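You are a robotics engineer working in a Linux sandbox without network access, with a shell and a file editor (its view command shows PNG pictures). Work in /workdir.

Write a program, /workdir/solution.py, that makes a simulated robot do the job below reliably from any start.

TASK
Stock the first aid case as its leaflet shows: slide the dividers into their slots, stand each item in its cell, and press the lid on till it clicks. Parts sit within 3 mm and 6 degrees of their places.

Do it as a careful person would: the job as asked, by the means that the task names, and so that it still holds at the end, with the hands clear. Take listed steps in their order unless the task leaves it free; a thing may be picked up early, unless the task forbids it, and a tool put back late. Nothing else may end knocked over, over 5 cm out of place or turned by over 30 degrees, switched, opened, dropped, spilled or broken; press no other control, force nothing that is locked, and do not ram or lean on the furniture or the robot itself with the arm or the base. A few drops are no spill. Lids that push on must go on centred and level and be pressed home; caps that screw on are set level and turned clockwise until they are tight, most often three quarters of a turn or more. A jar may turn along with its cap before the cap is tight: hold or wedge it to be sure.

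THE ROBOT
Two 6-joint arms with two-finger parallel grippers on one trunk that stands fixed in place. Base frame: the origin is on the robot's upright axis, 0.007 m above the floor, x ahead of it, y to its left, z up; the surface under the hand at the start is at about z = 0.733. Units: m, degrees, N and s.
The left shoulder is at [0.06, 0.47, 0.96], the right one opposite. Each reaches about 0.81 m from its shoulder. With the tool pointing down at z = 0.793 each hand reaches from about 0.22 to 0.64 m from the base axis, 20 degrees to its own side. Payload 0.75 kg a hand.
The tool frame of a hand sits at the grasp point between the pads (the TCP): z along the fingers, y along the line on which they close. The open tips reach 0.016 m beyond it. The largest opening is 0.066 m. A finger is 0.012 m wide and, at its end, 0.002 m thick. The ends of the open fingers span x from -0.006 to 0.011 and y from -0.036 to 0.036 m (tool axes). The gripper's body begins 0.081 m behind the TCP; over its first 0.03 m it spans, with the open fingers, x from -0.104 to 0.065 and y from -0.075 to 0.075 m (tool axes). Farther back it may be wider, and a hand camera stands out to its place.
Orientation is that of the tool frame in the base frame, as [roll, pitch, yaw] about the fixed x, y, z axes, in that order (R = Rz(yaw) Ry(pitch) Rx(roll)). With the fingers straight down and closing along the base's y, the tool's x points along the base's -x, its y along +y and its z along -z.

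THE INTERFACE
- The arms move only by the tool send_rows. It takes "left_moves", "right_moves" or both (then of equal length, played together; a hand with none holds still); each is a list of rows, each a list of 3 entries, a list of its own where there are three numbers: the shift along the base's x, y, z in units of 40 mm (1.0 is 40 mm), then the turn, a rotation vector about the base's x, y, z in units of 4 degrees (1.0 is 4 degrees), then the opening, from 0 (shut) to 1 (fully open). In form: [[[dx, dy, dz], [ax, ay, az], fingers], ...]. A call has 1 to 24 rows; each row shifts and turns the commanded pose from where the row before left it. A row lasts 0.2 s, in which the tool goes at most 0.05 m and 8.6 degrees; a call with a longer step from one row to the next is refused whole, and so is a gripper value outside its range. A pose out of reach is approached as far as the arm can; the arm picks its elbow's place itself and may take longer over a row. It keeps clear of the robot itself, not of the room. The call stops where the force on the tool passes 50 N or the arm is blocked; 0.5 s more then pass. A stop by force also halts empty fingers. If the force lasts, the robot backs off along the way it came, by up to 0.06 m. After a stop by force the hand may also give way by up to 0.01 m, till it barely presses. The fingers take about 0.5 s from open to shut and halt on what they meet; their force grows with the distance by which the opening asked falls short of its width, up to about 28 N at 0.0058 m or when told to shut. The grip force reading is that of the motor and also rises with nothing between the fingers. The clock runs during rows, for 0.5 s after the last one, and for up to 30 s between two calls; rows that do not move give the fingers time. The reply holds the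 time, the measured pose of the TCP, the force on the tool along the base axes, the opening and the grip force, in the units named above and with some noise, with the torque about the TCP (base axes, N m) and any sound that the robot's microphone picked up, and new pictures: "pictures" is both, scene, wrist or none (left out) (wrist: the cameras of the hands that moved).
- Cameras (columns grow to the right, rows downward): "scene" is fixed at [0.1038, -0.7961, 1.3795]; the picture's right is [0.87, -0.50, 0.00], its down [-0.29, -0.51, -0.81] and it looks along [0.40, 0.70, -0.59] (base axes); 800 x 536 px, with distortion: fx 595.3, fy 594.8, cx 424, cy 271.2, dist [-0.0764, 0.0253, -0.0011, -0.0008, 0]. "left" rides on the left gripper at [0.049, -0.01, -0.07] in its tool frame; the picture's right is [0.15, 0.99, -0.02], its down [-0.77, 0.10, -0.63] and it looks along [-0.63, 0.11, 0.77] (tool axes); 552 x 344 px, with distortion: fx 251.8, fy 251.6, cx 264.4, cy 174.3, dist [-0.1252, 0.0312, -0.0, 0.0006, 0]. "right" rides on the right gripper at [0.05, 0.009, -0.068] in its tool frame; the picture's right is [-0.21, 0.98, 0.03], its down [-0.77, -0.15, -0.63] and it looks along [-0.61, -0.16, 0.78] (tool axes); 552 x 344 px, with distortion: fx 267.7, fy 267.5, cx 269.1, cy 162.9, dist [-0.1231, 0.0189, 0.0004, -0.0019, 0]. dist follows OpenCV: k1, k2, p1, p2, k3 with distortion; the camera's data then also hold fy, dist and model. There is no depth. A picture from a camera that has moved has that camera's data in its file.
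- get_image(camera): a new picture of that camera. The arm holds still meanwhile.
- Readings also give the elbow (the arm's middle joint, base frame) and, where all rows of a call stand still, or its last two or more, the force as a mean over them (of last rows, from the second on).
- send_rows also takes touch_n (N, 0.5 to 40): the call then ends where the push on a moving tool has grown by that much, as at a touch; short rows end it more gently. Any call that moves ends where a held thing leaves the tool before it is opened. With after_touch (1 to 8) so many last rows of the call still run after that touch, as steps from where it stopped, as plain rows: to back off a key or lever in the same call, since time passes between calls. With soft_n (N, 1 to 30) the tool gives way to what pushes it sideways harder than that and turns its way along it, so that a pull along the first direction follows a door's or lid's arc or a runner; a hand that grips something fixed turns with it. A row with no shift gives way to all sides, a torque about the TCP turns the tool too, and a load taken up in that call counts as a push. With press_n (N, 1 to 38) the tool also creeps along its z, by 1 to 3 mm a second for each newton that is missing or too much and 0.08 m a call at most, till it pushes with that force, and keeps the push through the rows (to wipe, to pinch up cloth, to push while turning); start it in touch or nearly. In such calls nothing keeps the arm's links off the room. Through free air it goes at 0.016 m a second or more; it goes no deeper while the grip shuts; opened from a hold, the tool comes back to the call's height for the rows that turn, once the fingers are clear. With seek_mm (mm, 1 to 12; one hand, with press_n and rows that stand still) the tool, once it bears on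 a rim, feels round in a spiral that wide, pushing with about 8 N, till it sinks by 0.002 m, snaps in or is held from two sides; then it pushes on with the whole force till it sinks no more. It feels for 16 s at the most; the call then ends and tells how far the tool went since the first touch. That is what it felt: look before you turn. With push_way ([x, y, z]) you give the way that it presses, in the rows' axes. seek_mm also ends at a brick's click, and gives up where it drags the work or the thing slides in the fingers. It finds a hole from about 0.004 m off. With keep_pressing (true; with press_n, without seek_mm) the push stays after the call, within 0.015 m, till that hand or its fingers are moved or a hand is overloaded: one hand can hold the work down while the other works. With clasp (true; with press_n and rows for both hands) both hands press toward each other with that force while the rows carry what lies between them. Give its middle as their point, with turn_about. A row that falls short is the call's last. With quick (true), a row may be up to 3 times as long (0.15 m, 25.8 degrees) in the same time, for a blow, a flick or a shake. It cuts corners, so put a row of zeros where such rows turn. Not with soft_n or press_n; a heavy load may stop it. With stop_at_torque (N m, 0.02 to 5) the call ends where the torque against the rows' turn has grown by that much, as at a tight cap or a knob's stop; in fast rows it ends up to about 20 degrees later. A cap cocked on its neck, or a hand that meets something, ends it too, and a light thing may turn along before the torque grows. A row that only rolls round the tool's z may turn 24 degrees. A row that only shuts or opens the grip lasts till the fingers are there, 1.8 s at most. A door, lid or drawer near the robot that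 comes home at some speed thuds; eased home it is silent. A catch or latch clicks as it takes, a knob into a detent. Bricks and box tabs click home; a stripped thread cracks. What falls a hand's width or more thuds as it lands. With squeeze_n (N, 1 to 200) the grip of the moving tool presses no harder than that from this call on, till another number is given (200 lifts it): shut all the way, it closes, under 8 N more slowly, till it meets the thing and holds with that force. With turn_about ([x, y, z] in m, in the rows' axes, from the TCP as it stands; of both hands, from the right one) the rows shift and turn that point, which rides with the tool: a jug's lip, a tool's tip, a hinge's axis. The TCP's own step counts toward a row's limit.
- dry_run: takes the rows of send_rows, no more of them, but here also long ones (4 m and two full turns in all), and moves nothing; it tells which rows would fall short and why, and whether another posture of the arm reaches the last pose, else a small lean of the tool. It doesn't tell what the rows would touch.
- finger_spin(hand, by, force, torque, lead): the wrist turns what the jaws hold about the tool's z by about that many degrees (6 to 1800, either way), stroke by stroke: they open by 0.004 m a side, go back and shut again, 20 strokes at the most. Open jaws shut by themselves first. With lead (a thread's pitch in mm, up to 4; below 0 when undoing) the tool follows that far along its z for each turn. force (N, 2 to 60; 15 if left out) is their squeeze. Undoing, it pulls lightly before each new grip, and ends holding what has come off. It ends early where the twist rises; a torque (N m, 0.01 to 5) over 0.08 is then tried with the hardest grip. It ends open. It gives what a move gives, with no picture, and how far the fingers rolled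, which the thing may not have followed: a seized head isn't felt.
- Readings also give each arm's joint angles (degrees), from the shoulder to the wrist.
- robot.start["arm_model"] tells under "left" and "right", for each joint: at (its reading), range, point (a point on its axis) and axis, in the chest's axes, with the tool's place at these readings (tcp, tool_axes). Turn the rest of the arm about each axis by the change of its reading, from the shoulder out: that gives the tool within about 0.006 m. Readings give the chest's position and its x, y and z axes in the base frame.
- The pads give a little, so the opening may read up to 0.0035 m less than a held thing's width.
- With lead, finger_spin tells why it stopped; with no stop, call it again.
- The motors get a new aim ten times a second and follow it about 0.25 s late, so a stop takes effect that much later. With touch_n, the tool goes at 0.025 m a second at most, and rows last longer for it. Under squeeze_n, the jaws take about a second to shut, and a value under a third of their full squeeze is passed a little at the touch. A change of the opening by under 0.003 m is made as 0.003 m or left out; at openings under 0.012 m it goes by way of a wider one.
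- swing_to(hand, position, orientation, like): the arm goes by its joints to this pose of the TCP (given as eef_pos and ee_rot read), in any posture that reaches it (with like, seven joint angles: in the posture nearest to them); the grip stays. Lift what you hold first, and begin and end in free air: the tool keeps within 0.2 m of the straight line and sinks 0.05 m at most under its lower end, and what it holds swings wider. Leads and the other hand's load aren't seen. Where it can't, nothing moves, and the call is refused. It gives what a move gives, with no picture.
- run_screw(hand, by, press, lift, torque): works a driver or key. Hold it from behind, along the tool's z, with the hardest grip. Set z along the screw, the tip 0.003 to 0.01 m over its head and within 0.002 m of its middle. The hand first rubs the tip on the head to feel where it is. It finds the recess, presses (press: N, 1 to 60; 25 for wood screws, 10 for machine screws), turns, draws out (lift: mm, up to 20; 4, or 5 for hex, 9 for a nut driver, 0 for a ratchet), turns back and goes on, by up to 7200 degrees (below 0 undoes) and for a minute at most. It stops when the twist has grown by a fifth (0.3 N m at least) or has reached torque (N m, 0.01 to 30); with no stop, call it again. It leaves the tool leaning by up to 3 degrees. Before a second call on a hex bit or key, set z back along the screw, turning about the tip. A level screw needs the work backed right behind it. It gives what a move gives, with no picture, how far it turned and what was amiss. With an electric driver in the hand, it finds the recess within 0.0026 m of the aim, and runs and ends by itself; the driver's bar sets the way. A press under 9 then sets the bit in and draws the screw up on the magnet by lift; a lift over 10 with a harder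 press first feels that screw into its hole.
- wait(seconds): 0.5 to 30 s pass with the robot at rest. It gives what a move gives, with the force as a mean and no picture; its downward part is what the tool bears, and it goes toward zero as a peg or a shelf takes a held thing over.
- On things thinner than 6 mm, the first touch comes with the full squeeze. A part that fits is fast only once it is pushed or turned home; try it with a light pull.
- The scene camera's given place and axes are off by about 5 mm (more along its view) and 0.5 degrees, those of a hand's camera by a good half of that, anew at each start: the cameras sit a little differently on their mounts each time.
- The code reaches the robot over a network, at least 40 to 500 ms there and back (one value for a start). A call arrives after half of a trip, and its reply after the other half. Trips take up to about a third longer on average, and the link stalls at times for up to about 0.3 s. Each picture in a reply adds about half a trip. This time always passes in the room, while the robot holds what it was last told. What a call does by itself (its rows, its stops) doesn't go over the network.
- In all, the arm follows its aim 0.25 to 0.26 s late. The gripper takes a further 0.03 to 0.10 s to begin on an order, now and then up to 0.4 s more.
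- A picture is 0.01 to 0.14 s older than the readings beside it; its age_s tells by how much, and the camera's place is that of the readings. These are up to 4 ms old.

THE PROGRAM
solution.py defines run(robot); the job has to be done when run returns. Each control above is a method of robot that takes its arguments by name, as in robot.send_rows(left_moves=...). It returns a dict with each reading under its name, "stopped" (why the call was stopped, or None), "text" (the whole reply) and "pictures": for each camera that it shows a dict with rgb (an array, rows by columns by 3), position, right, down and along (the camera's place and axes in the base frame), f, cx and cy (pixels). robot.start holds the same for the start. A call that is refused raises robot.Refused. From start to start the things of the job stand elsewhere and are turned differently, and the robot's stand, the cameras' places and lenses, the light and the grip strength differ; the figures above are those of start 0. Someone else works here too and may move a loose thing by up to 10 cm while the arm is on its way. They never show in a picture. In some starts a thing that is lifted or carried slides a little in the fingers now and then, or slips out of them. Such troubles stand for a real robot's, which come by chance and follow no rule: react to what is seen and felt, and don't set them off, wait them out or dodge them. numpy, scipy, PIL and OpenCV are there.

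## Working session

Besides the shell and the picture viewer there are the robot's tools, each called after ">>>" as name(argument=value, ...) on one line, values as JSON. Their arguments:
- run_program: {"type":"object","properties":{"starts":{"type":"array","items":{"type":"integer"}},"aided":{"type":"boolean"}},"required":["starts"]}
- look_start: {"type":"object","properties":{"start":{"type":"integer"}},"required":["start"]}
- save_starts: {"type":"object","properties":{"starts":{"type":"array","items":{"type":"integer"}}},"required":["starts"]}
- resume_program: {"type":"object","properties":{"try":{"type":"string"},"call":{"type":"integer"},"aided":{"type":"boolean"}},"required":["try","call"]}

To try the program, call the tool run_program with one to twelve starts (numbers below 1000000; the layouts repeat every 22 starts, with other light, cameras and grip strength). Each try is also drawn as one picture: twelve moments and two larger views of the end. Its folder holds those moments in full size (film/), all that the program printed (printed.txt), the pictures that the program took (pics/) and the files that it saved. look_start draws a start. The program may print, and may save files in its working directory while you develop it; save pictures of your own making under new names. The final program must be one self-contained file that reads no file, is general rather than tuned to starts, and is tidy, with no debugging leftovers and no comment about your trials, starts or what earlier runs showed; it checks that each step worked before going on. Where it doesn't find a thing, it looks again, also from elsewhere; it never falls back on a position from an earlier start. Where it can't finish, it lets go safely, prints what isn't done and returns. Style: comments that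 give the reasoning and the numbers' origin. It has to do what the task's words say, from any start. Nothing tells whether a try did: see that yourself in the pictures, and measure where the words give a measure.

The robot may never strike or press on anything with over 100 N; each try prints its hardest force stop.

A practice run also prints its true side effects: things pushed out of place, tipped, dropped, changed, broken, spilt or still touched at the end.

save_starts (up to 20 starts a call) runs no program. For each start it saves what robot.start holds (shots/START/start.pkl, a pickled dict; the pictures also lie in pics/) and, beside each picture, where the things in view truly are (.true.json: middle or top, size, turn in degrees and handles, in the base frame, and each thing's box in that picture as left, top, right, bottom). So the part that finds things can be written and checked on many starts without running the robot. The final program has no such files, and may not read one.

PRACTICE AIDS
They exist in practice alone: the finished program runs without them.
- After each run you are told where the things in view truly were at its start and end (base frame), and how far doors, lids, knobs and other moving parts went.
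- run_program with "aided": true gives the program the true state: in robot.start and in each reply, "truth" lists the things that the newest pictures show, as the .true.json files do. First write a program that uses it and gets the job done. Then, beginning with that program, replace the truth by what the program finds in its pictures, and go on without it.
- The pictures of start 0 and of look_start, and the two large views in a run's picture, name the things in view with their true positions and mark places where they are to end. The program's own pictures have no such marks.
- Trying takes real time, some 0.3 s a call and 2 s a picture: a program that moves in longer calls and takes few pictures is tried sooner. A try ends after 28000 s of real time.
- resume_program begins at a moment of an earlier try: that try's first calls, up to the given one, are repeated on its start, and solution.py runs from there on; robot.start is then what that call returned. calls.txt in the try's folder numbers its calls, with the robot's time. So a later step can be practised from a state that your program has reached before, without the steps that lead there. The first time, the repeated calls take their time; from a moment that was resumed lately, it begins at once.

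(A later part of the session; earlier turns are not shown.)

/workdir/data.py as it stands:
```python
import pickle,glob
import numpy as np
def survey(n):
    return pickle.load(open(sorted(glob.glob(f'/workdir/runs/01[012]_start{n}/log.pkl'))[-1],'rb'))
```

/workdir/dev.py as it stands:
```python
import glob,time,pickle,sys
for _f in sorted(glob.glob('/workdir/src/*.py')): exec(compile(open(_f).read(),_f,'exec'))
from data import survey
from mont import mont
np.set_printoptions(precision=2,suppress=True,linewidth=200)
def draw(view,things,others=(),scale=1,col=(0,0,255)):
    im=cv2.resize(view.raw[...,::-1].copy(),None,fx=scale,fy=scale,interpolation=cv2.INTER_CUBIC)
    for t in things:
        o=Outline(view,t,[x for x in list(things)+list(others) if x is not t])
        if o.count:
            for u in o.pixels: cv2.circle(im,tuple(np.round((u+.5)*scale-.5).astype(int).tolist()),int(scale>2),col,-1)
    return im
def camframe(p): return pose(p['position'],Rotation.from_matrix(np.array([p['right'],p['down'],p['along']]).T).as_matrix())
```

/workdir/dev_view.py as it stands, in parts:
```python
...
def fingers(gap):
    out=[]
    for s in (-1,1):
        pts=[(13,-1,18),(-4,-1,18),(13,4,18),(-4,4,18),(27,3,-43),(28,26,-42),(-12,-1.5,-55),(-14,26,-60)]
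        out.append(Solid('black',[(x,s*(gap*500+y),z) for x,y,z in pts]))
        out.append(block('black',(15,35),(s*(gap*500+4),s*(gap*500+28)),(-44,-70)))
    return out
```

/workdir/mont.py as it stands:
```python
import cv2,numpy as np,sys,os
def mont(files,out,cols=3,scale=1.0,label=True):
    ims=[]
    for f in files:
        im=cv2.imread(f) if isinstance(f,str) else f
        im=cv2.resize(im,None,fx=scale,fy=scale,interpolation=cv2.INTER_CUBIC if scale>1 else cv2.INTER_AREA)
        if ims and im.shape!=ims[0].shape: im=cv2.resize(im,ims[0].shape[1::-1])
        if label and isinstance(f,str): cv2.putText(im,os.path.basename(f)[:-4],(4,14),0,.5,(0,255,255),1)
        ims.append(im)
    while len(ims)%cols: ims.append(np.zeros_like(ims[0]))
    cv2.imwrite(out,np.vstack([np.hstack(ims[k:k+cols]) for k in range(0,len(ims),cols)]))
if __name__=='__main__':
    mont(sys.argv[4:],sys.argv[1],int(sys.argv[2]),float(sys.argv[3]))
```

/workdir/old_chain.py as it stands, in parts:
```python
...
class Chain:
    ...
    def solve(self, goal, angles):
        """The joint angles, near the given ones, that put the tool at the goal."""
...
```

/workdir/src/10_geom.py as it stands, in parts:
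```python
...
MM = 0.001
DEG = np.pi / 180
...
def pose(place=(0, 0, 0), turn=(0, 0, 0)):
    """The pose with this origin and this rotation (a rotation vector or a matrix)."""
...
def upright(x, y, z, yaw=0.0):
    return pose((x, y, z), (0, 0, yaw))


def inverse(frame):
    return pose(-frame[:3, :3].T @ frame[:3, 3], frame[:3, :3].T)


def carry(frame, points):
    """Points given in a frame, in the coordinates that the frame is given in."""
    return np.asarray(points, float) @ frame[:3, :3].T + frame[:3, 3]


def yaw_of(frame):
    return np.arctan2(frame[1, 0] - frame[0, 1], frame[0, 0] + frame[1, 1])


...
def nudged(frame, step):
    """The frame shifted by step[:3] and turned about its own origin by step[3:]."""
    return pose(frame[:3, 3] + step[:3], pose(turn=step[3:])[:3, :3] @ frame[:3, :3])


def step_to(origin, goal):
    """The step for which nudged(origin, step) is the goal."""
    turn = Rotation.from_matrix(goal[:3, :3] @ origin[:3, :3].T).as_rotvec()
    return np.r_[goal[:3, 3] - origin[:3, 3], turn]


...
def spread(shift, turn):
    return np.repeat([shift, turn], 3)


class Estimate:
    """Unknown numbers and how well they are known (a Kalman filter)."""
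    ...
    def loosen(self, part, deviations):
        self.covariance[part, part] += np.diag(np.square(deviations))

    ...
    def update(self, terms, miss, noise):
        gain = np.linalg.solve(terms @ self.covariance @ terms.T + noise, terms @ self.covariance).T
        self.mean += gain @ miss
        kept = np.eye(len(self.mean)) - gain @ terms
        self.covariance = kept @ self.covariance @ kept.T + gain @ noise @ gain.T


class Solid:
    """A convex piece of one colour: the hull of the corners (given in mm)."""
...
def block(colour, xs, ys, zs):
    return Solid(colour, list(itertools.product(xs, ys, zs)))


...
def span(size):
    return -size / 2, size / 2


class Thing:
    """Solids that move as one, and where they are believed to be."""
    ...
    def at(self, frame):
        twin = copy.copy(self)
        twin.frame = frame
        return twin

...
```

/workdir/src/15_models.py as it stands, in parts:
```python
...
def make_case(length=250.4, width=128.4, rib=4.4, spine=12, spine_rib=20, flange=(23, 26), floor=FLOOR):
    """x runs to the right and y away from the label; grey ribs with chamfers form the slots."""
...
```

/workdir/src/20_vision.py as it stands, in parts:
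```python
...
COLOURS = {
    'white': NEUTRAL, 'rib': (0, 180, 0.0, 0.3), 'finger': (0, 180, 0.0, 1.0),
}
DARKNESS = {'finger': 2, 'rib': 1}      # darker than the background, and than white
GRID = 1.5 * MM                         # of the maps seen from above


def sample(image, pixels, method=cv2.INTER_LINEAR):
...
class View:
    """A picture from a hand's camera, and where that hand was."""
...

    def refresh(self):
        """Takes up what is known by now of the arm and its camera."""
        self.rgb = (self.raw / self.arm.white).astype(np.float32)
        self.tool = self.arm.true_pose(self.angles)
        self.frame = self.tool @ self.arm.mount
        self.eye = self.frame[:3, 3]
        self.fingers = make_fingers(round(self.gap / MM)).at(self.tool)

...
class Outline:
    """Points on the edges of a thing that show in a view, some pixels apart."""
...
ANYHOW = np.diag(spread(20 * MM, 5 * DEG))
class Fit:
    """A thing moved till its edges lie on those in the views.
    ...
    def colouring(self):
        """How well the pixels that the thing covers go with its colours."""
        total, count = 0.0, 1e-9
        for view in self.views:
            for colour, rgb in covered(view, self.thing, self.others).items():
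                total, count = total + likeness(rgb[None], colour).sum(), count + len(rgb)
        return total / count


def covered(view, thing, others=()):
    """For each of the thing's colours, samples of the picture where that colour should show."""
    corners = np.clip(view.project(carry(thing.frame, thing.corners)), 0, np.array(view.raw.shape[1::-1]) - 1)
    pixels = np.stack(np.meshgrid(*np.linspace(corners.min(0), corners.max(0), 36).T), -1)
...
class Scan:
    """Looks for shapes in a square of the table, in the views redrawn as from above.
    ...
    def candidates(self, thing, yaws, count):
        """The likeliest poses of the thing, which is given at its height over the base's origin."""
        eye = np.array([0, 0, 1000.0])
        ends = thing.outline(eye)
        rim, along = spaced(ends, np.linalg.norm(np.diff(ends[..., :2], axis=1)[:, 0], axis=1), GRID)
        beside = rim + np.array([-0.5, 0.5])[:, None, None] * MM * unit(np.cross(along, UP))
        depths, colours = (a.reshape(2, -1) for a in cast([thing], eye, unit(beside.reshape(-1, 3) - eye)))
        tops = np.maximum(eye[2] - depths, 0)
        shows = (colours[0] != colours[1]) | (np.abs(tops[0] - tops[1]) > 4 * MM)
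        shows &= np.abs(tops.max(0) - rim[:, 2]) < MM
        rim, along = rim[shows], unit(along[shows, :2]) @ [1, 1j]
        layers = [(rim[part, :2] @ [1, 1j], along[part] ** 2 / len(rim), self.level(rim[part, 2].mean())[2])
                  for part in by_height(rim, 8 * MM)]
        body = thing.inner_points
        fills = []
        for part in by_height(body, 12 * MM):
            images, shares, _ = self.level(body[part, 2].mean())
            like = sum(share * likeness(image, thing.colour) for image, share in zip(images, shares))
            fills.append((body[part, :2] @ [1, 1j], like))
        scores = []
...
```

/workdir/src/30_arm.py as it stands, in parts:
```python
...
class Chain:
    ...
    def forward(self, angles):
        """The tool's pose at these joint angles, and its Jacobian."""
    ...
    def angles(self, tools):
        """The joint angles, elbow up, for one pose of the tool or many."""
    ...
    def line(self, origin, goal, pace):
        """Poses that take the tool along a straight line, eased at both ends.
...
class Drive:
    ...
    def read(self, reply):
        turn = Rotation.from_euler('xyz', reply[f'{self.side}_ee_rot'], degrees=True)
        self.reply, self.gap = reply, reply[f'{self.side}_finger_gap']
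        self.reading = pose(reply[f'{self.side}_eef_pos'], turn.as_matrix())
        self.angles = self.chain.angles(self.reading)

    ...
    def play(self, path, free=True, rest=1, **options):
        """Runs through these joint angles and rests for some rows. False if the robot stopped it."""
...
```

```bash
cd /workdir && cat >> src/30_arm.py <<'E'


class Arm(Drive):
    """An arm in true poses: its joints' zeros and its camera's mount are found from the pictures."""

    def __init__(self, robot, side):
        super().__init__(robot, side)
        self.sign = 1 if side == 'left' else -1
        self.zeros, self.white, self.mount = np.zeros(6), np.ones(3), None

    def true_pose(self, angles):
        return self.chain.forward(angles + self.zeros)[0]

    @property
    def tool(self):
        return self.true_pose(self.angles)

    def move(self, *goals, pace=0.035, **options):
        """Goes through the poses in straight lines, by `pace` a row. False if the robot stopped it."""
        legs = [self.chain.line(*ends, pace) for ends in zip((self.tool, *goals), goals)]
        return self.play([self.chain.angles(tool) - self.zeros for leg in legs for tool in leg], **options)

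    def view(self):
        """The picture that came with the last reply."""
        picture = self.reply['pictures'][self.side]
        if self.mount is None:
            axes = Rotation.from_matrix(np.transpose([picture[axis] for axis in ('right', 'down', 'along')]))
            self.mount = inverse(self.reading) @ pose(picture['position'], axes.as_matrix())
        return View(self, picture)

    def find_mount(self, views):
        """Corrects the camera's given place, some mm off, by where it sees the open fingers."""
        for view in views:
            view.refresh(tool=np.eye(4))
        guesses = [views[0].fingers.at(pose((x * MM, 0, z * MM))) for x in (-2, 2) for z in (-3, 3)]
        freedom = np.diag(spread(5 * MM, 0.2 * DEG))
        fit = max((Fit(guess, views, (), freedom, (24, 24, 12, 6, 3, 2)) for guess in guesses),
                  key=lambda fit: fit.support)
        if fit.support > 0.7:
            self.mount = inverse(fit.thing.frame) @ self.mount
        for view in views:
            view.refresh()
        return fit.support > 0.7
E
sed -i 's/    def refresh(self):/    def refresh(self, tool=None):/; s/self.tool = self.arm.true_pose(self.angles)$/self.tool = self.arm.true_pose(self.angles) if tool is None else tool/' src/20_vision.py
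cat > src/40_case.py <<'E'


# ----------------------------------------------------------------------------
# The case, which also serves as the target that both arms are calibrated on
# ----------------------------------------------------------------------------

class CaseTracker:
    """Where the case is, and the zeros of the twelve joints that make all views of it agree.

    The case stands level, so it also gives the true vertical and the table's height.
    """

    def __init__(self, arms):
        self.arms, self.case = arms, make_case()
        zeros = np.tile([1, 1, 1.2, 2.2, 2.2, 2.2], 2) * DEG
        self.estimate = Estimate(np.r_[np.zeros(14), 0.74, 0], np.r_[zeros, 1, 1, 8 * MM, 1])
        self.publish()

    @property
    def table(self):
        return self.estimate.mean[14]

    def publish(self):
        self.case.frame = upright(*self.estimate.mean[12:])
        for arm, zeros in zip(self.arms, self.estimate.mean[:12].reshape(2, 6)):
            arm.zeros = zeros.copy()

    def doubt(self, shift, turn, frame=None):
        """The case may have been moved by so much, from where it was or from this pose."""
        if frame is not None:
            self.estimate.mean[[12, 13, 15]] = *frame[:2, 3], yaw_of(frame)
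        self.estimate.loosen(slice(12, 16), [shift, shift, 0, turn])
        self.publish()

    def match(self, view, guess, others=()):
        """The best fit near the guess. The ribs repeat, so one unit to either side is tried too."""
        fit = Fit(guess, [view], others, ANYHOW, (8, 6, 4, 2))
        while True:
            beside = [Fit(guess.at(fit.thing.frame @ pose((side * PITCH * MM, 0, 0))), [view], others, ANYHOW, (3, 2))
                      for side in (-1, 1)]
            best = max(beside, key=lambda fit: fit.quality)
            if best.quality < fit.quality + 0.005:
                return fit
            fit = best

    def search(self, view, middle, half_width, yaws, others=()):
        """The best fit anywhere in a square; an arm not yet calibrated sees it higher or lower."""
        scan = Scan([view], middle, half_width)
        guesses = [guess for height in self.table + np.array([-14, 0, 14]) * MM
                   for guess in scan.candidates(self.case.at(pose((0, 0, height))), yaws, 2)]
        fits = [Fit(guess, [view], others, ANYHOW, (6, 4, 2)) for guess in guesses]
        return fits and self.match(view, max(fits, key=lambda fit: fit.quality * fit.count ** 0.5).thing, others)

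    def absorb(self, view, fit):
        """Takes in a sighting, and returns by how many standard deviations it was unexpected."""
        tool, jacobian = view.arm.chain.forward(view.angles + view.arm.zeros)
        lever = np.eye(6)
        lever[:3, 3:] = np.cross(np.eye(3), self.case.place - tool[:3, 3]).T
        terms = np.zeros((6, 16))
        first = 6 * self.arms.index(view.arm)
        terms[:, first:first + 6] = -lever @ jacobian
        terms[[0, 1, 2, 5], [12, 13, 14, 15]] = 1
        noise = fit.covariance + lever @ np.diag(spread(0.5 * MM, 0.15 * DEG) ** 2) @ lever.T
        miss = step_to(self.case.frame, fit.thing.frame)
        surprise = self.estimate.surprise(terms, miss, noise)
        self.estimate.update(terms, miss, noise)
        self.publish()
        view.refresh()
        return surprise
E
python3 - <<'E'
s=open('/workdir/src/20_vision.py').read()
s=s.replace('''        return total / count
''','''        return total / count

    @property
    def quality(self):
        return self.support * self.colouring
''')
open('/workdir/src/20_vision.py','w').write(s)
E
cat > t_case.py <<'E'
from dev import *
def calib(n,verbose=True):
    st,log,tr=survey(n)
    class R: start=st
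    arms=[Arm(R,'left'),Arm(R,'right')]; T=CaseTracker(arms); V=[]; out=[]; W={}
    for a in arms:
        L=[l for l in log if l['h']==a.side]; vs=[]
        for l in L:
            a.read(l['r']); v=a.view(); v.tag=l['tag']; vs.append(v)
        ok=a.find_mount(vs[:2]); V+=vs
        v=[v for v in vs if v.tag=='over'][-1]; t=time.time()
        if a.side=='left':
            f=T.search(v,(.5,.08),.33,np.arange(-135,-44,3)*DEG); T.doubt(.1,1,f.thing.frame)
        else: f=T.search(v,T.case.place,.2,yaw_of(T.case.frame)+np.arange(-9,10,3)*DEG)
        s=f'{n} {a.side[0]} {ok} {time.time()-t:.1f}s {f.support:.2f}/{f.colouring:.2f}/{f.count} {T.absorb(v,f):.1f} |'; w=[]
        for v in vs:
            if v.tag!='case': continue
            v.refresh(); f=T.match(v,T.case); s+=f' {f.quality:.2f}:{T.absorb(v,f):.1f}'
            c=covered(v,T.case)['white']; c=c[c.max(1)<248]; c=c[c.sum(1)>np.median(c.sum(1))]; w.append(np.median(c/c.mean(1,keepdims=True),0))
        W[a.side]=np.median(w,0)
        if verbose: print(s,np.mean(w,0),np.std(w,0).max().round(3))
    c=[t for t in tr if t['name']=='first aid case'][0]; true=upright(*c['centre'][:2],c['foot_top_z'][0],c['yaw']*DEG)
    if verbose: print('      err',(step_to(true,T.case.frame)/spread(MM,DEG))[[0,1,2,5]])
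    return dict(zeros=[a.zeros for a in arms],mount=[a.mount for a in arms],white=list(W.values()),case=T.case.frame,true=true)
if __name__=='__main__':
    import os; os.makedirs('cal',exist_ok=True)
    for n in map(int,sys.argv[1:]): pickle.dump(calib(n),open(f'cal/{n}.pkl','wb'))
E
export OMP_NUM_THREADS=1 OPENBLAS_NUM_THREADS=1; time python3 t_case.py 1 2 4 5 11
```

```text
1 l True 5.7s 0.31/0.74/362 4.5 | 0.23:4.6 0.19:7.1 0.19:55.2 0.13:16.3 0.14:11.2 [1.08 1.01 0.92] 0.011
1 r True 1.1s 0.38/0.95/177 26.5 | 0.25:7.9 0.25:25.6 0.28:28.0 0.34:35.4 0.29:11.1 [1.03 1.06 0.91] 0.037
      err [ 40.8  -20.28 106.92   5.77]
2 l True 5.7s 0.23/0.61/497 3.0 | 0.16:8.5 0.25:22.7 0.21:14.8 0.21:17.0 0.22:27.9 [1.05 0.99 0.97] 0.007
2 r True 1.2s 0.34/0.64/159 4.7 | 0.62:12.4 0.26:3.9 0.25:7.1 0.45:13.9 0.27:8.8 [1.09 1.   0.91] 0.005
      err [  0.56  16.62 -38.98   2.15]
4 l True 5.9s 0.31/0.81/463 3.4 | 0.25:13.0 0.36:59.9 0.14:5.4 0.13:39.9 0.16:19.4 [1.03 0.98 0.98] 0.025
4 r True 1.0s 0.09/0.72/188 15.2 | 0.16:13.9 0.22:3.5 0.14:21.8 0.16:17.3 0.20:19.0 [1.01 0.99 1.  ] 0.03
      err [ 68.61 119.89 -40.21  -7.09]
5 l True 5.7s 0.23/0.50/366 4.1 | 0.09:2.4 0.14:44.8 0.17:6.9 0.12:8.7 0.10:25.3 [1.18 1.01 0.8 ] 0.097
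5 r True 1.1s 0.41/0.71/312 9.6 | 0.16:11.7 0.26:14.2 0.26:5.2 0.19:14.0 0.25:24.6 [1.02 1.   0.98] 0.004
      err [-23.19  63.06  11.2    3.17]
11 l True 5.9s 0.22/0.59/447 5.4 | 0.13:8.8 0.12:18.1 0.14:48.7 0.15:21.1 0.17:123.3 [1.09 1.02 0.88] 0.055
11 r True 1.1s 0.13/0.35/235 11.1 | 0.14:11.0 0.14:11.7 0.06:33.8 0.04:14.0 0.37:11.7 [1.11 0.99 0.89] 0.079
      err [-149.86  136.09 -150.16  -12.09]
real	0m45.248s
user	0m43.514s
sys	0m0.667s
```

```bash
cd /workdir && sed -i 's/rim, along = rim\[shows\], unit(along\[shows, :2\]) @ \[1, 1j\]/rim, normals = rim[shows], unit(along[shows, :2]) @ [1j, -1]/; s/along\[part\] \*\* 2 \/ len(rim)/normals[part] ** 2 \/ len(rim)/' src/20_vision.py; export OMP_NUM_THREADS=1 OPENBLAS_NUM_THREADS=1; time python3 t_case.py 1 2 4 5 11
```

```text
1 l True 6.1s 0.79/0.96/428 1.1 | 0.72:3.9 0.79:4.2 0.74:3.3 0.78:1.9 0.79:1.5 [1.08 1.   0.92] 0.006
1 r True 1.1s 0.80/1.00/140 1.4 | 0.83:2.0 0.66:1.9 0.82:1.8 0.79:1.6 0.80:1.1 [1.   1.05 0.95] 0.003
      err [-1.77 -0.41 -3.93 -0.54]
2 l True 5.7s 0.80/0.99/521 1.0 | 0.79:1.7 0.80:2.0 0.81:2.0 0.81:1.2 0.82:1.3 [1.04 0.98 0.98] 0.005
2 r True 1.1s 0.67/0.92/89 2.6 | 0.59:2.9 0.69:1.9 0.77:1.5 0.71:1.3 0.78:1.2 [1.09 1.   0.91] 0.007
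      err [-5.14  1.72 -4.92  1.03]
4 l True 5.8s 0.81/0.99/302 0.9 | 0.80:1.6 0.76:0.9 0.79:1.6 0.77:1.0 0.75:0.7 [1.02 0.99 0.99] 0.018
4 r True 1.1s 0.68/0.99/221 2.1 | 0.72:1.5 0.70:3.3 0.68:2.1 0.72:1.4 0.82:1.3 [0.99 0.99 1.01] 0.003
      err [-7.24 -2.7  -2.49  0.14]
5 l True 5.8s 0.77/0.92/195 1.5 | 0.67:1.4 0.69:0.4 0.71:0.4 0.72:0.6 0.70:2.1 [1.07 1.   0.92] 0.006
5 r True 1.1s 0.86/0.99/275 2.6 | 0.83:0.8 0.85:1.0 0.85:0.8 0.76:1.4 0.80:0.8 [1.02 1.   0.98] 0.005
      err [-2.86 -2.14 -3.95 -0.9 ]
11 l True 5.7s 0.75/1.00/343 1.3 | 0.73:2.0 0.80:2.0 0.79:1.0 0.79:0.9 0.78:1.0 [1.02 1.02 0.95] 0.016
11 r True 1.1s 0.76/0.99/261 1.6 | 0.79:3.4 0.70:1.2 0.60:1.3 0.74:0.7 0.77:2.6 [1.03 1.   0.97] 0.022
      err [ 0.99  2.17 -1.53  0.65]
real	0m43.923s
user	0m42.279s
sys	0m0.724s
```

```bash
cd /workdir
export OMP_NUM_THREADS=1 OPENBLAS_NUM_THREADS=1; (python3 t_case.py 3 6 7 8 9 10 12 13 > /tmp/o1 & python3 t_case.py 14 15 16 17 18 19 20 21 22 > /tmp/o2; wait); cat /tmp/o1 /tmp/o2 | sed 's/True//; s/\[[01]\.[0-9 ]* [01].*\] 0/ w/' | paste - - - | tr -s ' \t' ' '; python3 - <<'E'
from data import *
from mont import mont
ims=[]
for n,h,tag in ((8,'left','thing'),(9,'left','thing'),(18,'right','thing'),(18,'right','lid'),(9,'right','lid'),(9,'right','thing')):
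    st,log,tr=survey(n)
    for l in [l for l in log if l['tag']==tag and l['h']==h]: ims.append(l['r']['pictures'][h]['rgb'][70:250,170:390,::-1].copy())
mont(ims[:16],'v/a.png',4,1.9)
E
```

```text
3 l 5.6s 0.80/0.98/164 1.7 | 0.75:3.6 0.80:3.0 0.79:2.7 0.80:1.5 0.78:2.1 w.003 3 r 1.0s 0.75/0.99/245 2.0 | 0.70:3.3 0.72:2.6 0.67:2.5 0.72:1.5 0.73:2.5 w.004 err [-5.46 -0.63 -1.42 0.36]
6 l 5.4s 0.81/1.00/405 1.1 | 0.78:1.2 0.79:1.9 0.77:0.8 0.81:1.4 0.81:1.0 w.002 6 r 1.2s 0.54/1.00/150 2.0 | 0.82:4.3 0.76:1.7 0.79:0.6 0.85:2.2 0.79:1.2 w.002 err [-1.11 -6.97 -1.34 -0.82]
7 l 5.5s 0.81/1.00/489 1.6 | 0.80:1.6 0.84:1.3 0.77:0.4 0.85:1.0 0.83:1.0 w.003 7 r 1.0s 0.77/0.99/162 1.8 | 0.74:2.7 0.76:2.7 0.79:1.1 0.73:1.2 0.76:1.0 w.008 err [ 2.72 0.03 -3.04 -0.14]
8 l 5.4s 0.72/0.97/295 1.3 | 0.72:2.2 0.74:2.0 0.72:1.0 0.77:1.7 0.70:1.0 w.003 8 r 1.1s 0.85/0.99/332 1.6 | 0.76:1.2 0.81:1.2 0.75:1.2 0.76:1.1 0.75:2.0 w.002 err [-0.68 -0.1 -1.43 -0.26]
9 l 5.6s 0.80/0.96/190 1.3 | 0.72:2.2 0.69:1.1 0.72:0.6 0.74:0.6 0.71:0.9 w.007 9 r 1.1s 0.81/1.00/329 1.8 | 0.74:1.4 0.69:1.7 0.82:1.5 0.84:1.3 0.82:1.0 w.013 err [-1.68 1.24 -2.26 -0.31]
10 l 5.7s 0.80/0.84/320 1.5 | 0.61:1.7 0.64:1.9 0.65:0.9 0.66:0.9 0.64:0.3 w.002 10 r 1.0s 0.82/1.00/266 3.0 | 0.65:1.6 0.82:1.6 0.76:1.3 0.74:1.0 0.66:0.9 w.004 err [-3.09 -0.91 -4.14 0.46]
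12 l 5.6s 0.84/0.98/560 1.0 | 0.75:2.0 0.80:2.3 0.74:1.0 0.79:1.4 0.77:1.3 w.003 12 r 1.2s 0.43/0.78/174 17.4 | 0.28:14.3 0.23:14.6 0.27:20.8 0.30:54.0 0.29:42.5 w.029 err [103.16 137.61 -2.48 16.38]
13 l 5.9s 0.79/0.99/458 1.0 | 0.52:7.6 0.85:8.1 0.83:5.5 0.78:4.2 0.83:3.1 w.003 13 r 1.3s 0.21/0.95/97 8.1 | 0.27:8.0 0.32:21.2 0.26:23.8 0.24:27.4 0.33:80.2 w.043 err [-10.43 -27.45 1.43 -4.13]
14 l 5.6s 0.77/0.99/507 0.2 | 0.62:1.3 0.81:1.1 0.82:0.7 0.79:0.9 0.80:1.5 w.006 14 r 1.2s 0.23/0.48/223 13.2 | 0.27:10.8 0.12:21.5 0.25:57.0 0.20:8.1 0.28:12.6 w.055 err [-16.43 -22.06 -8.77 -7.7 ]
15 l 5.6s 0.76/1.00/338 1.5 | 0.78:1.1 0.81:1.3 0.74:0.7 0.83:0.8 0.83:1.1 w.001 15 r 1.2s 0.28/0.92/135 7.6 | 0.33:12.1 0.30:19.5 0.28:29.8 0.33:10.8 0.29:6.0 w.008 err [ 0.79 10.9 -18.54 1.22]
16 l 5.7s 0.81/0.93/468 0.9 | 0.74:2.0 0.75:1.2 0.69:1.2 0.80:0.9 0.76:1.1 w.015 16 r 1.1s 0.64/0.72/179 12.8 | 0.30:14.7 0.35:17.5 0.25:7.8 0.32:23.0 0.36:9.2 w.027 err [-12.68 -18.6 -0.94 -2.11]
17 l 5.7s 0.80/0.99/263 1.3 | 0.66:3.5 0.79:3.5 0.75:3.0 0.85:2.6 0.76:1.8 w.003 17 r 1.1s 0.79/0.99/233 1.3 | 0.81:1.6 0.82:1.5 0.71:1.2 0.77:1.8 0.82:0.4 w.004 err [-0.89 0.27 -5.73 0.21]
18 l 5.7s 0.82/0.96/333 2.3 | 0.66:2.3 0.79:3.1 0.76:3.0 0.78:2.4 0.74:1.7 w.002 18 r 1.2s 0.73/0.95/148 2.3 | 0.73:1.4 0.70:2.3 0.80:1.3 0.73:1.0 0.74:1.7 w.007 err [ 5.41 -5.36 -2.18 -0.8 ]
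19 l 5.5s 0.61/0.90/248 1.2 | 0.65:2.8 0.70:2.0 0.72:0.9 0.70:0.8 0.66:1.0 w.004 19 r 1.1s 0.87/1.00/261 1.5 | 0.83:2.1 0.76:1.0 0.71:1.7 0.80:1.2 0.83:1.5 w.005 err [ 4.12 2.11 -1.13 -0.01]
20 l 5.6s 0.80/0.99/270 1.0 | 0.75:1.6 0.83:0.6 0.84:1.1 0.85:1.3 0.83:0.9 w.002 20 r 1.1s 0.74/1.00/188 2.5 | 0.75:3.1 0.72:1.7 0.75:1.6 0.80:1.3 0.78:1.6 w.003 err [-0.3 -2.41 -2.53 -0.8 ]
21 l 5.7s 0.83/0.98/402 1.4 | 0.74:1.3 0.80:2.0 0.76:1.5 0.81:2.5 0.82:1.4 w.002 21 r 1.0s 0.80/0.98/89 3.6 | 0.33:7.1 0.71:11.4 0.72:10.1 0.71:7.9 0.81:2.7 w.019 err [-6.65 -0.28 -1.97 0.26]
22 l 5.7s 0.81/1.00/312 1.7 | 0.74:1.4 0.82:1.3 0.80:0.8 0.80:0.8 0.78:0.6 w.001 22 r 1.1s 0.85/1.00/256 1.8 | 0.83:1.0 0.83:1.1 0.82:1.2 0.75:2.1 0.69:1.7 w.002 err [-2.79 -4.8 -3.56 -0.83]
```

View /workdir/v/a.png

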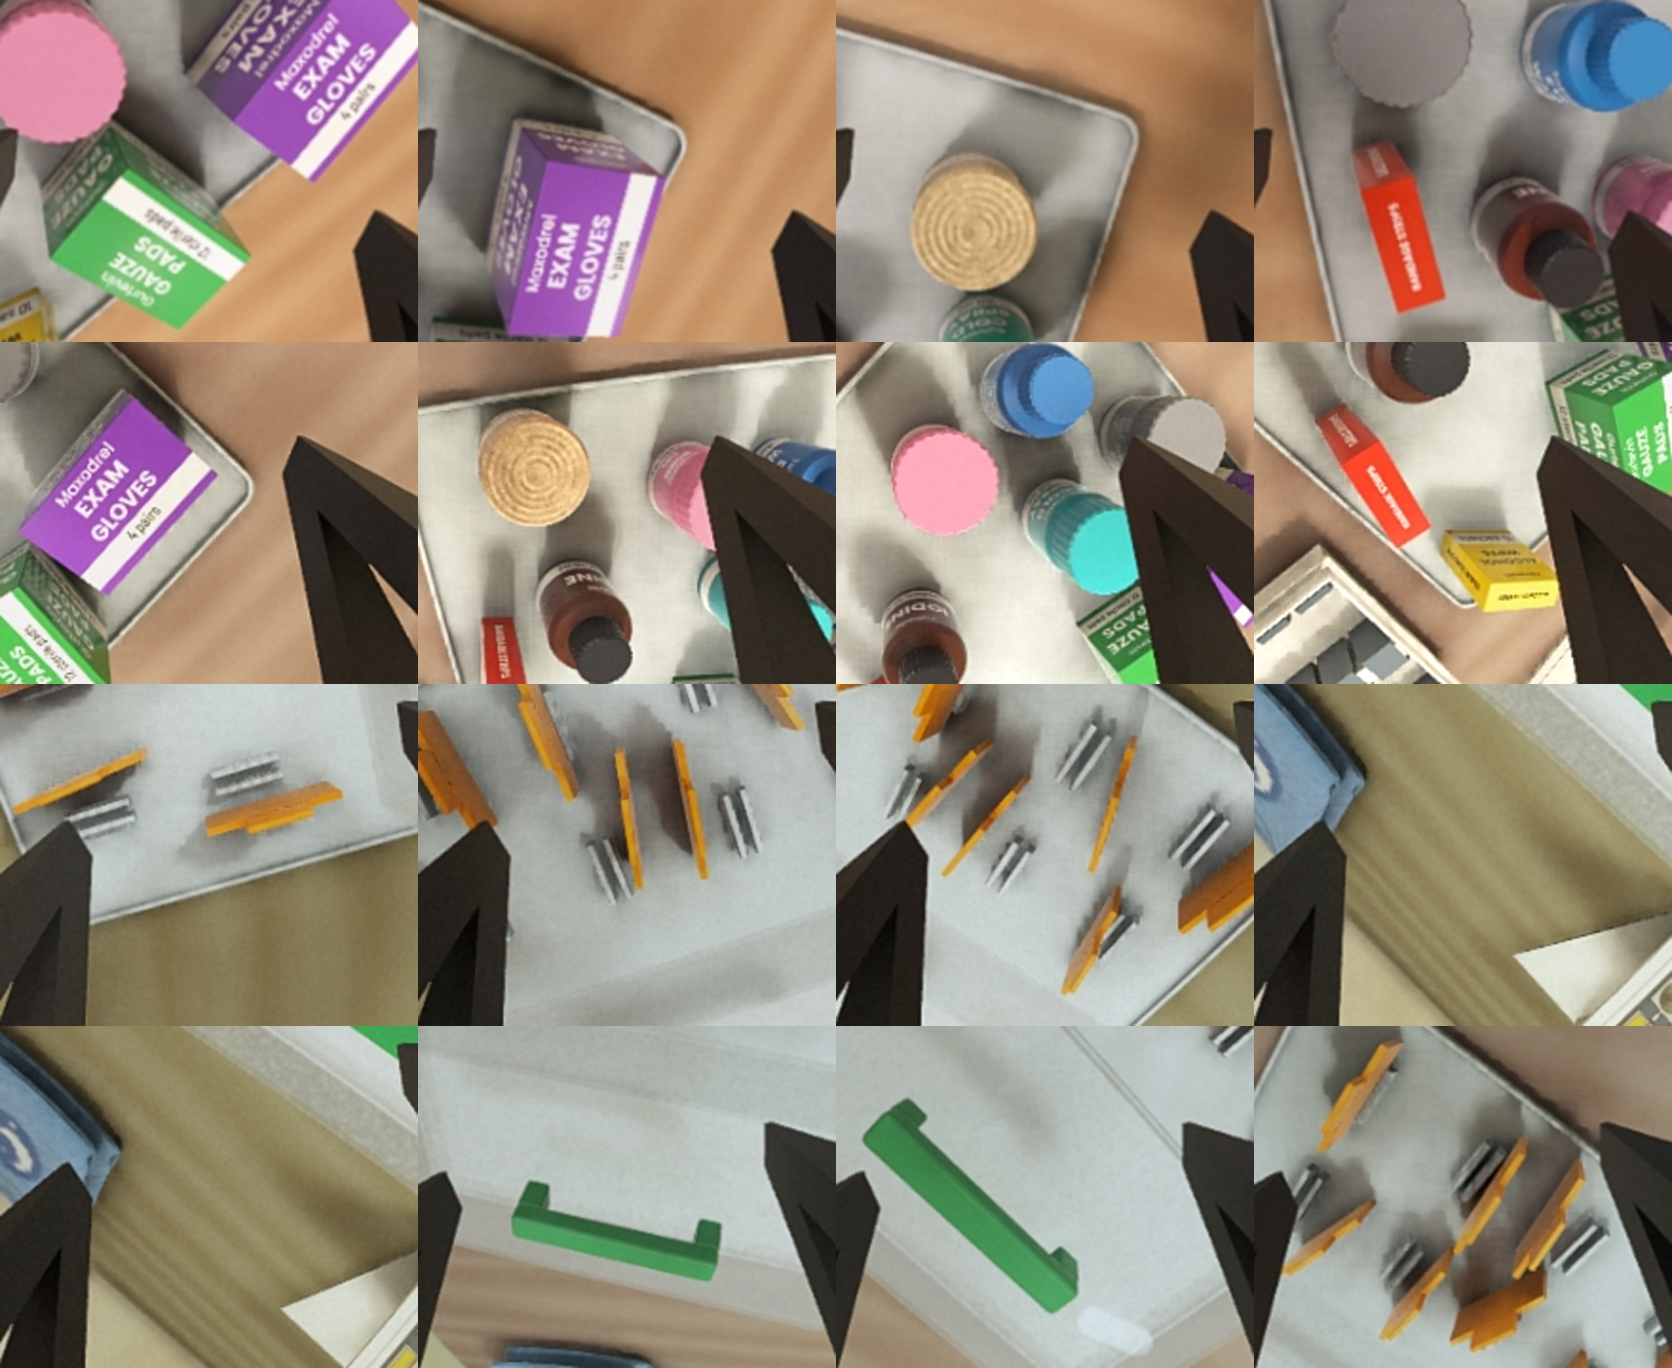

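```bash
cd /workdir && python3 - <<'E'
s=open('t_case.py').read()
s=s.replace("        else: f=T.search(v,","        else:\n            v=[v for v in vs if v.tag=='case'][0]; v.tag=''; f=T.search(v,").replace("T.case.place,.2,","T.case.place,.19,")
s=s.replace("f=T.match(v,T.case); s+=","f=T.match(v,T.case)\n            if f.support<.66: f=T.search(v,T.case.place,.19,yaw_of(T.case.frame)+np.arange(-6,7,3)*DEG); s+=' S'\n            s+=")
open('t_case.py','w').write(s)
s=open('src/20_vision.py').read()
s=s.replace("""'finger': (0, 180, 0.0, 1.0),
""","""'finger': (0, 180, 0.0, 1.0),
    'grey': (0, 180, 0.0, 0.14), 'black': (0, 180, 0.0, 0.25), 'orange': (25, 12, 0.6, 1.0),
    'red': (3, 10, 0.5, 1.0), 'pink': (338, 14, 0.22, 0.65), 'brown': (14, 12, 0.35, 0.9),
    'beige': (38, 10, 0.18, 0.55), 'yellow': (52, 9, 0.4, 1.0), 'green': (128, 18, 0.3, 1.0),
    'teal': (178, 16, 0.35, 1.0), 'blue': (216, 14, 0.4, 1.0), 'purple': (276, 18, 0.25, 1.0),
""")
open('src/20_vision.py','w').write(s)
E
cat >> dev.py <<'E'
def load(n):
    st,log,tr=survey(n); c=pickle.load(open(f'/workdir/cal/{n}.pkl','rb'))
    class R: start=st
    arms={h:Arm(R,h) for h in ('left','right')}; V=[]
    for k,a in enumerate(arms.values()): a.zeros,a.mount,a.white=c['zeros'][k],c['mount'][k],c['white'][k]
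    for l in log:
        a=arms[l['h']]; a.read(l['r']); v=a.view(); v.tag=l['tag']; V.append(v)
    return V,c,tr,arms
def shape_terms(o,thing,variants,h):
    """pixels per unit of each parameter"""
    P=carry(inverse(thing.frame),o.points); A,B=thing.edge_ends[:,0],thing.edge_ends[:,1]
    t=np.clip(((P[:,None]-A)*(B-A)).sum(2)/((B-A)**2).sum(1),0,1); k=np.linalg.norm(A+t[...,None]*(B-A)-P[:,None],axis=2).argmin(1); t=t[np.arange(len(P)),k]
    idx=[];off=0
    for so in thing.solids:
        idx.append(off+np.abs(so.edge_ends[:,:,None]-so.corners).sum(3).argmin(2)); off+=len(so.corners)
    idx=np.concatenate(idx)[k]; out=[]
    for w in variants:
        d=(w.corners-thing.corners)/h; out.append((((d[idx[:,0]]*(1-t[:,None])+d[idx[:,1]]*t[:,None])@thing.frame[:3,:3].T)*o.terms[:,:3]).sum(1))
    return np.array(out).T
def fit_shape(maker,p,inst,rounds=(4,3,2,2),fixed=(),prior=3.):
    """inst: list of [frame,views,others,freedom]; last fitted frames are returned"""
    keys=[k for k in p if k not in fixed]; p=dict(p); cur=[i[0] for i in inst]; am=[np.zeros(i[3].shape[1]) for i in inst]
    for R in rounds:
        th=maker(**p); var=[maker(**{**p,k:p[k]+.05}) for k in keys]; N=np.eye(len(keys))/prior**2; b=np.zeros(len(keys)); sup=[]; back=[]
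        for j,(F,views,others,fr) in enumerate(inst):
            t=th.at(nudged(F,fr@am[j])); os=[o for v in views if (o:=Outline(v,t,others)).count]
            if not os: back.append(None); continue
            off,fo=map(np.concatenate,zip(*(o.search(R) for o in os))); A=np.concatenate([o.terms for o in os])@fr; S=np.concatenate([shape_terms(o,t,var,.05) for o in os])
            off=off+A@am[j]; x=am[j]
            for it in range(4):
                w=fo*4*min(1,40*len(os)/len(fo))/(1+((off-A@x)/(R*.3))**2); Ni=np.linalg.inv(A.T@(A*w[:,None])+np.eye(A.shape[1])); x=Ni@A.T@(w*off)
            C=S.T@(A*w[:,None]); N+=S.T@(S*w[:,None])-C@Ni@C.T; b+=S.T@(w*off)-C@x; sup.append((fo*np.exp(-((off-A@x)/1.2)**2)).mean()); back.append((x,Ni@C.T))
        d=np.linalg.solve(N,b)
        for j,k in enumerate(back):
            if k: am[j]=k[0]-k[1]@d; cur[j]=nudged(inst[j][0],inst[j][3]@am[j])
        for k,x in zip(keys,d): p[k]=round(float(p[k]+x),2)
    print(len(sup),'support %.2f'%np.mean(sup),p,np.sqrt(np.diag(np.linalg.inv(N))))
    return p,cur
E
cat > t_shape.py <<'E'
from dev import *
def mk(L=125.2,W=64.2,rib=4.4,sp=6,sr=10,f0=23,f1=26,floor=6,hr=36,hs=36,hw=36,hp=36,wall=3,fw=7,slot=1.9,ch=1.45,cz=3,foot=0):
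    solids = [block('white', (-L,L), (-W,W), (foot-.01, floor))]
    for k in range(UNITS):
        left, right = (k - UNITS / 2) * PITCH + np.array([slot, PITCH - slot])
        for ys,h in (((-sr,sr),hs), ((W - rib, W),hr), ((-W, rib - W),hr)):
            profile = [(x, z) for x in (left, right) for z in (floor, h - cz)]+[(left + ch, h), (right - ch, h)]
            solids.append(Solid('rib', [(x, y, z) for y in ys for x, z in profile]))
        if k: solids.append(block('white', (left - 2*slot-ch, left + ch), (-sp,sp), (floor, hp)))
    for side in (-1, 1):
        for out, zs in ((np.array([0, wall]), (foot, hw)), (np.array([wall, fw]), (f0,f1))):
            solids.append(block('white', span(2*L + 2 * out[1]), side * (W + out), zs))
            solids.append(block('white', side * (L + out), span(2*W + 2 * out[0]), zs))
    return Thing('case', solids)
inst=[]
for n in (1,2,4,6,7,9,11,17,18,22):
    V,c,tr,arms=load(n)
    for v in V:
        if v.tag=='case': inst.append([Fit(mk().at(c['case']),[v],(),ANYHOW).thing.frame,[v],(),ANYHOW])
import inspect
p={k:x.default for k,x in inspect.signature(mk).parameters.items()}
p,F=fit_shape(mk,p,inst,(4,3,3,2,2),fixed=('hs',))
mont([draw(inst[k][1][0],[mk(**p).at(F[k])],scale=3)[:800,300:1200] for k in (50,63)],'v/a.png',2)
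E
export OMP_NUM_THREADS=1 OPENBLAS_NUM_THREADS=1; (python3 t_case.py 12 13 14 15 16 21 > /tmp/o1 & python3 t_shape.py; wait); cat /tmp/o1 | sed 's/True//; s/\[[01]\.[0-9 ]* [01].*\] 0/ w/' | paste - - - | tr -s ' \t' ' '
```

```text
12 l 5.8s 0.84/0.98/560 1.0 | 0.75:2.0 0.80:2.3 0.74:1.0 0.79:1.4 0.77:1.3 w.003 12 r 1.1s 0.77/0.90/470 2.5 | S 0.59:1.8 0.74:2.6 0.80:1.0 S 0.58:1.3 w.006 err [ 4.49 -1.19 -1.94 -0.24]
13 l 5.7s 0.79/0.99/458 1.0 | S 0.81:1.7 0.84:1.9 0.82:1.8 0.78:0.5 0.82:1.1 w.003 13 r 1.2s 0.80/0.99/507 2.5 | 0.73:1.1 0.79:1.6 0.80:0.8 0.74:0.6 w.007 err [ 2. -4.81 -1.22 -0.03]
14 l 5.6s 0.77/0.99/507 0.2 | S 0.61:1.2 0.81:1.2 0.82:1.0 0.79:0.8 0.80:1.5 w.005 14 r 1.1s 0.76/0.91/480 1.0 | 0.68:1.8 0.72:1.7 0.84:1.5 0.71:1.7 w.009 err [ 2.15 2.25 -2.37 -0.28]
15 l 5.6s 0.76/1.00/338 1.5 | 0.78:1.1 0.81:1.3 0.74:0.7 0.83:0.8 0.83:1.1 w.001 15 r 1.1s 0.74/0.99/479 1.2 | 0.71:1.6 0.67:1.5 0.73:0.9 0.82:1.3 w.005 err [-6.38 0.41 -5.23 0.3 ]
16 l 5.6s 0.81/0.93/468 0.9 | 0.74:2.0 0.75:1.2 0.69:1.2 0.80:0.9 0.76:1.1 w.015 16 r 1.1s 0.80/0.70/523 1.8 | 0.54:1.6 0.61:0.6 0.54:1.2 0.59:0.8 w.018 err [ 1.65 0.01 -1.84 -0.31]
21 l 5.9s 0.83/0.98/402 1.4 | 0.74:1.3 0.80:2.0 0.76:1.5 0.81:2.5 0.82:1.4 w.002 21 r 1.1s 0.79/0.97/501 2.9 | 0.72:0.9 0.72:2.1 0.72:1.0 0.82:1.3 w.006 err [-3.47 5.23 -1.65 0.59]Traceback (most recent call last):
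  File "/workdir/t_shape.py", line 22, in <module>
    p,F=fit_shape(mk,p,inst,(4,3,3,2,2),fixed=('hs',))
        ~~~~~~~~~^^^^^^^^^^^^^^^^^^^^^^^^^^^^^^^^^^^^^
  File "/workdir/dev.py", line 37, in fit_shape
    th=maker(**p); var=[maker(**{**p,k:p[k]+.05}) for k in keys]; N=np.eye(len(keys))/prior**2; b=np.zeros(len(keys)); sup=[]; back=[]
                        ~~~~~^^^^^^^^^^^^^^^^^^^^
  File "/workdir/t_shape.py", line 12, in mk
    solids.append(block('white', span(2*L + 2 * out[1]), side * (W + out), zs))
                  ~~~~~^^^^^^^^^^^^^^^^^^^^^^^^^^^^^^^^^^^^^^^^^^^^^^^^^^^^^^^
  File "/workdir/src/10_geom.py", line 135, in block
    return Solid(colour, list(itertools.product(xs, ys, zs)))
  File "/workdir/src/10_geom.py", line 106, in __init__
    hull = ConvexHull(self.corners)
  File "scipy/spatial/_qhull.pyx", line 2492, in scipy.spatial._qhull.ConvexHull.__init__
  File "scipy/spatial/_qhull.pyx", line 356, in scipy.spatial._qhull._Qhull.__init__
scipy.spatial._qhull.QhullError: QH6154 Qhull precision error: Initial simplex is flat (facet 1 is coplanar with the interior point)

While executing:  | qhull i Qt
Options selected for Qhull 2020.2.r 2020/08/31:
  run-id 599323365  incidence  Qtriangulate  _pre-merge  _zero-centrum
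  _max-width 0.26  Error-roundoff 1.8e-16  _one-merge 1.3e-15
  _near-inside 6.4e-15  Visible-distance 3.6e-16  U-max-coplanar 3.6e-16
  Width-outside 7.3e-16  _wide-facet 2.2e-15  _maxoutside 1.5e-15

precision problems (corrected unless 'Q0' or an error)
      2 degenerate hyperplanes recomputed with gaussian elimination
      2 nearly singular or axis-parallel hyperplanes
      2 zero divisors during back substitute
      3 zero divisors during gaussian elimination

The input to qhull appears to be less than 3 dimensional, or a
computation has overflowed.

Qhull could not construct a clearly convex simplex from points:
- p1(v4): -0.13 -0.066 0.027
- p2(v3): -0.13 -0.071 0.027
- p4(v2):  0.13 -0.066 0.027
- p0(v1): -0.13 -0.066 0.027

The center point is coplanar with a facet, or a vertex is coplanar
with a neighboring facet.  The maximum round off error for
computing distances is 1.8e-16.  The center point, facets and distances
to the center point are as follows:

center point -0.06577 -0.06747  0.02686

facet p2 p4 p0 distance=    0
facet p1 p4 p0 distance= -0.0012
facet p1 p2 p0 distance= -0.066
facet p1 p2 p4 distance=    0

These points either have a maximum or minimum x-coordinate, or
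they maximize the determinant for k coordinates.  Trial points
are first selected from points that maximize a coordinate.

The min and max coordinates for each dimension are:
  0:   -0.1315    0.1315  difference= 0.2631
  1:  -0.07097  -2.225e-308  difference= 0.07097
  2:   0.02686   0.02686  difference=    0

If the input should be full dimensional, you have several options that
may determine an initial simplex:
  - use 'QJ'  to joggle the input and make it full dimensional
  - use 'QbB' to scale the points to the unit cube
  - use 'QR0' to randomly rotate the input for different maximum points
  - use 'Qs'  to search all points for the initial simplex
  - use 'En'  to specify a maximum roundoff error less than 1.8e-16.
  - trace execution with 'T3' to see the determinant for each point.

If the input is lower dimensional:
  - use 'QJ' to joggle the input and make it full dimensional
  - use 'Qbk:0Bk:0' to delete coordinate k from the input.  You should
    pick the coordinate with the least range.  The hull will have the
    correct topology.
  - determine the flat containing the points, rotate the points
    into a coordinate plane, and delete the other coordinates.
  - add one or more points to make the input full dimensional.
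```

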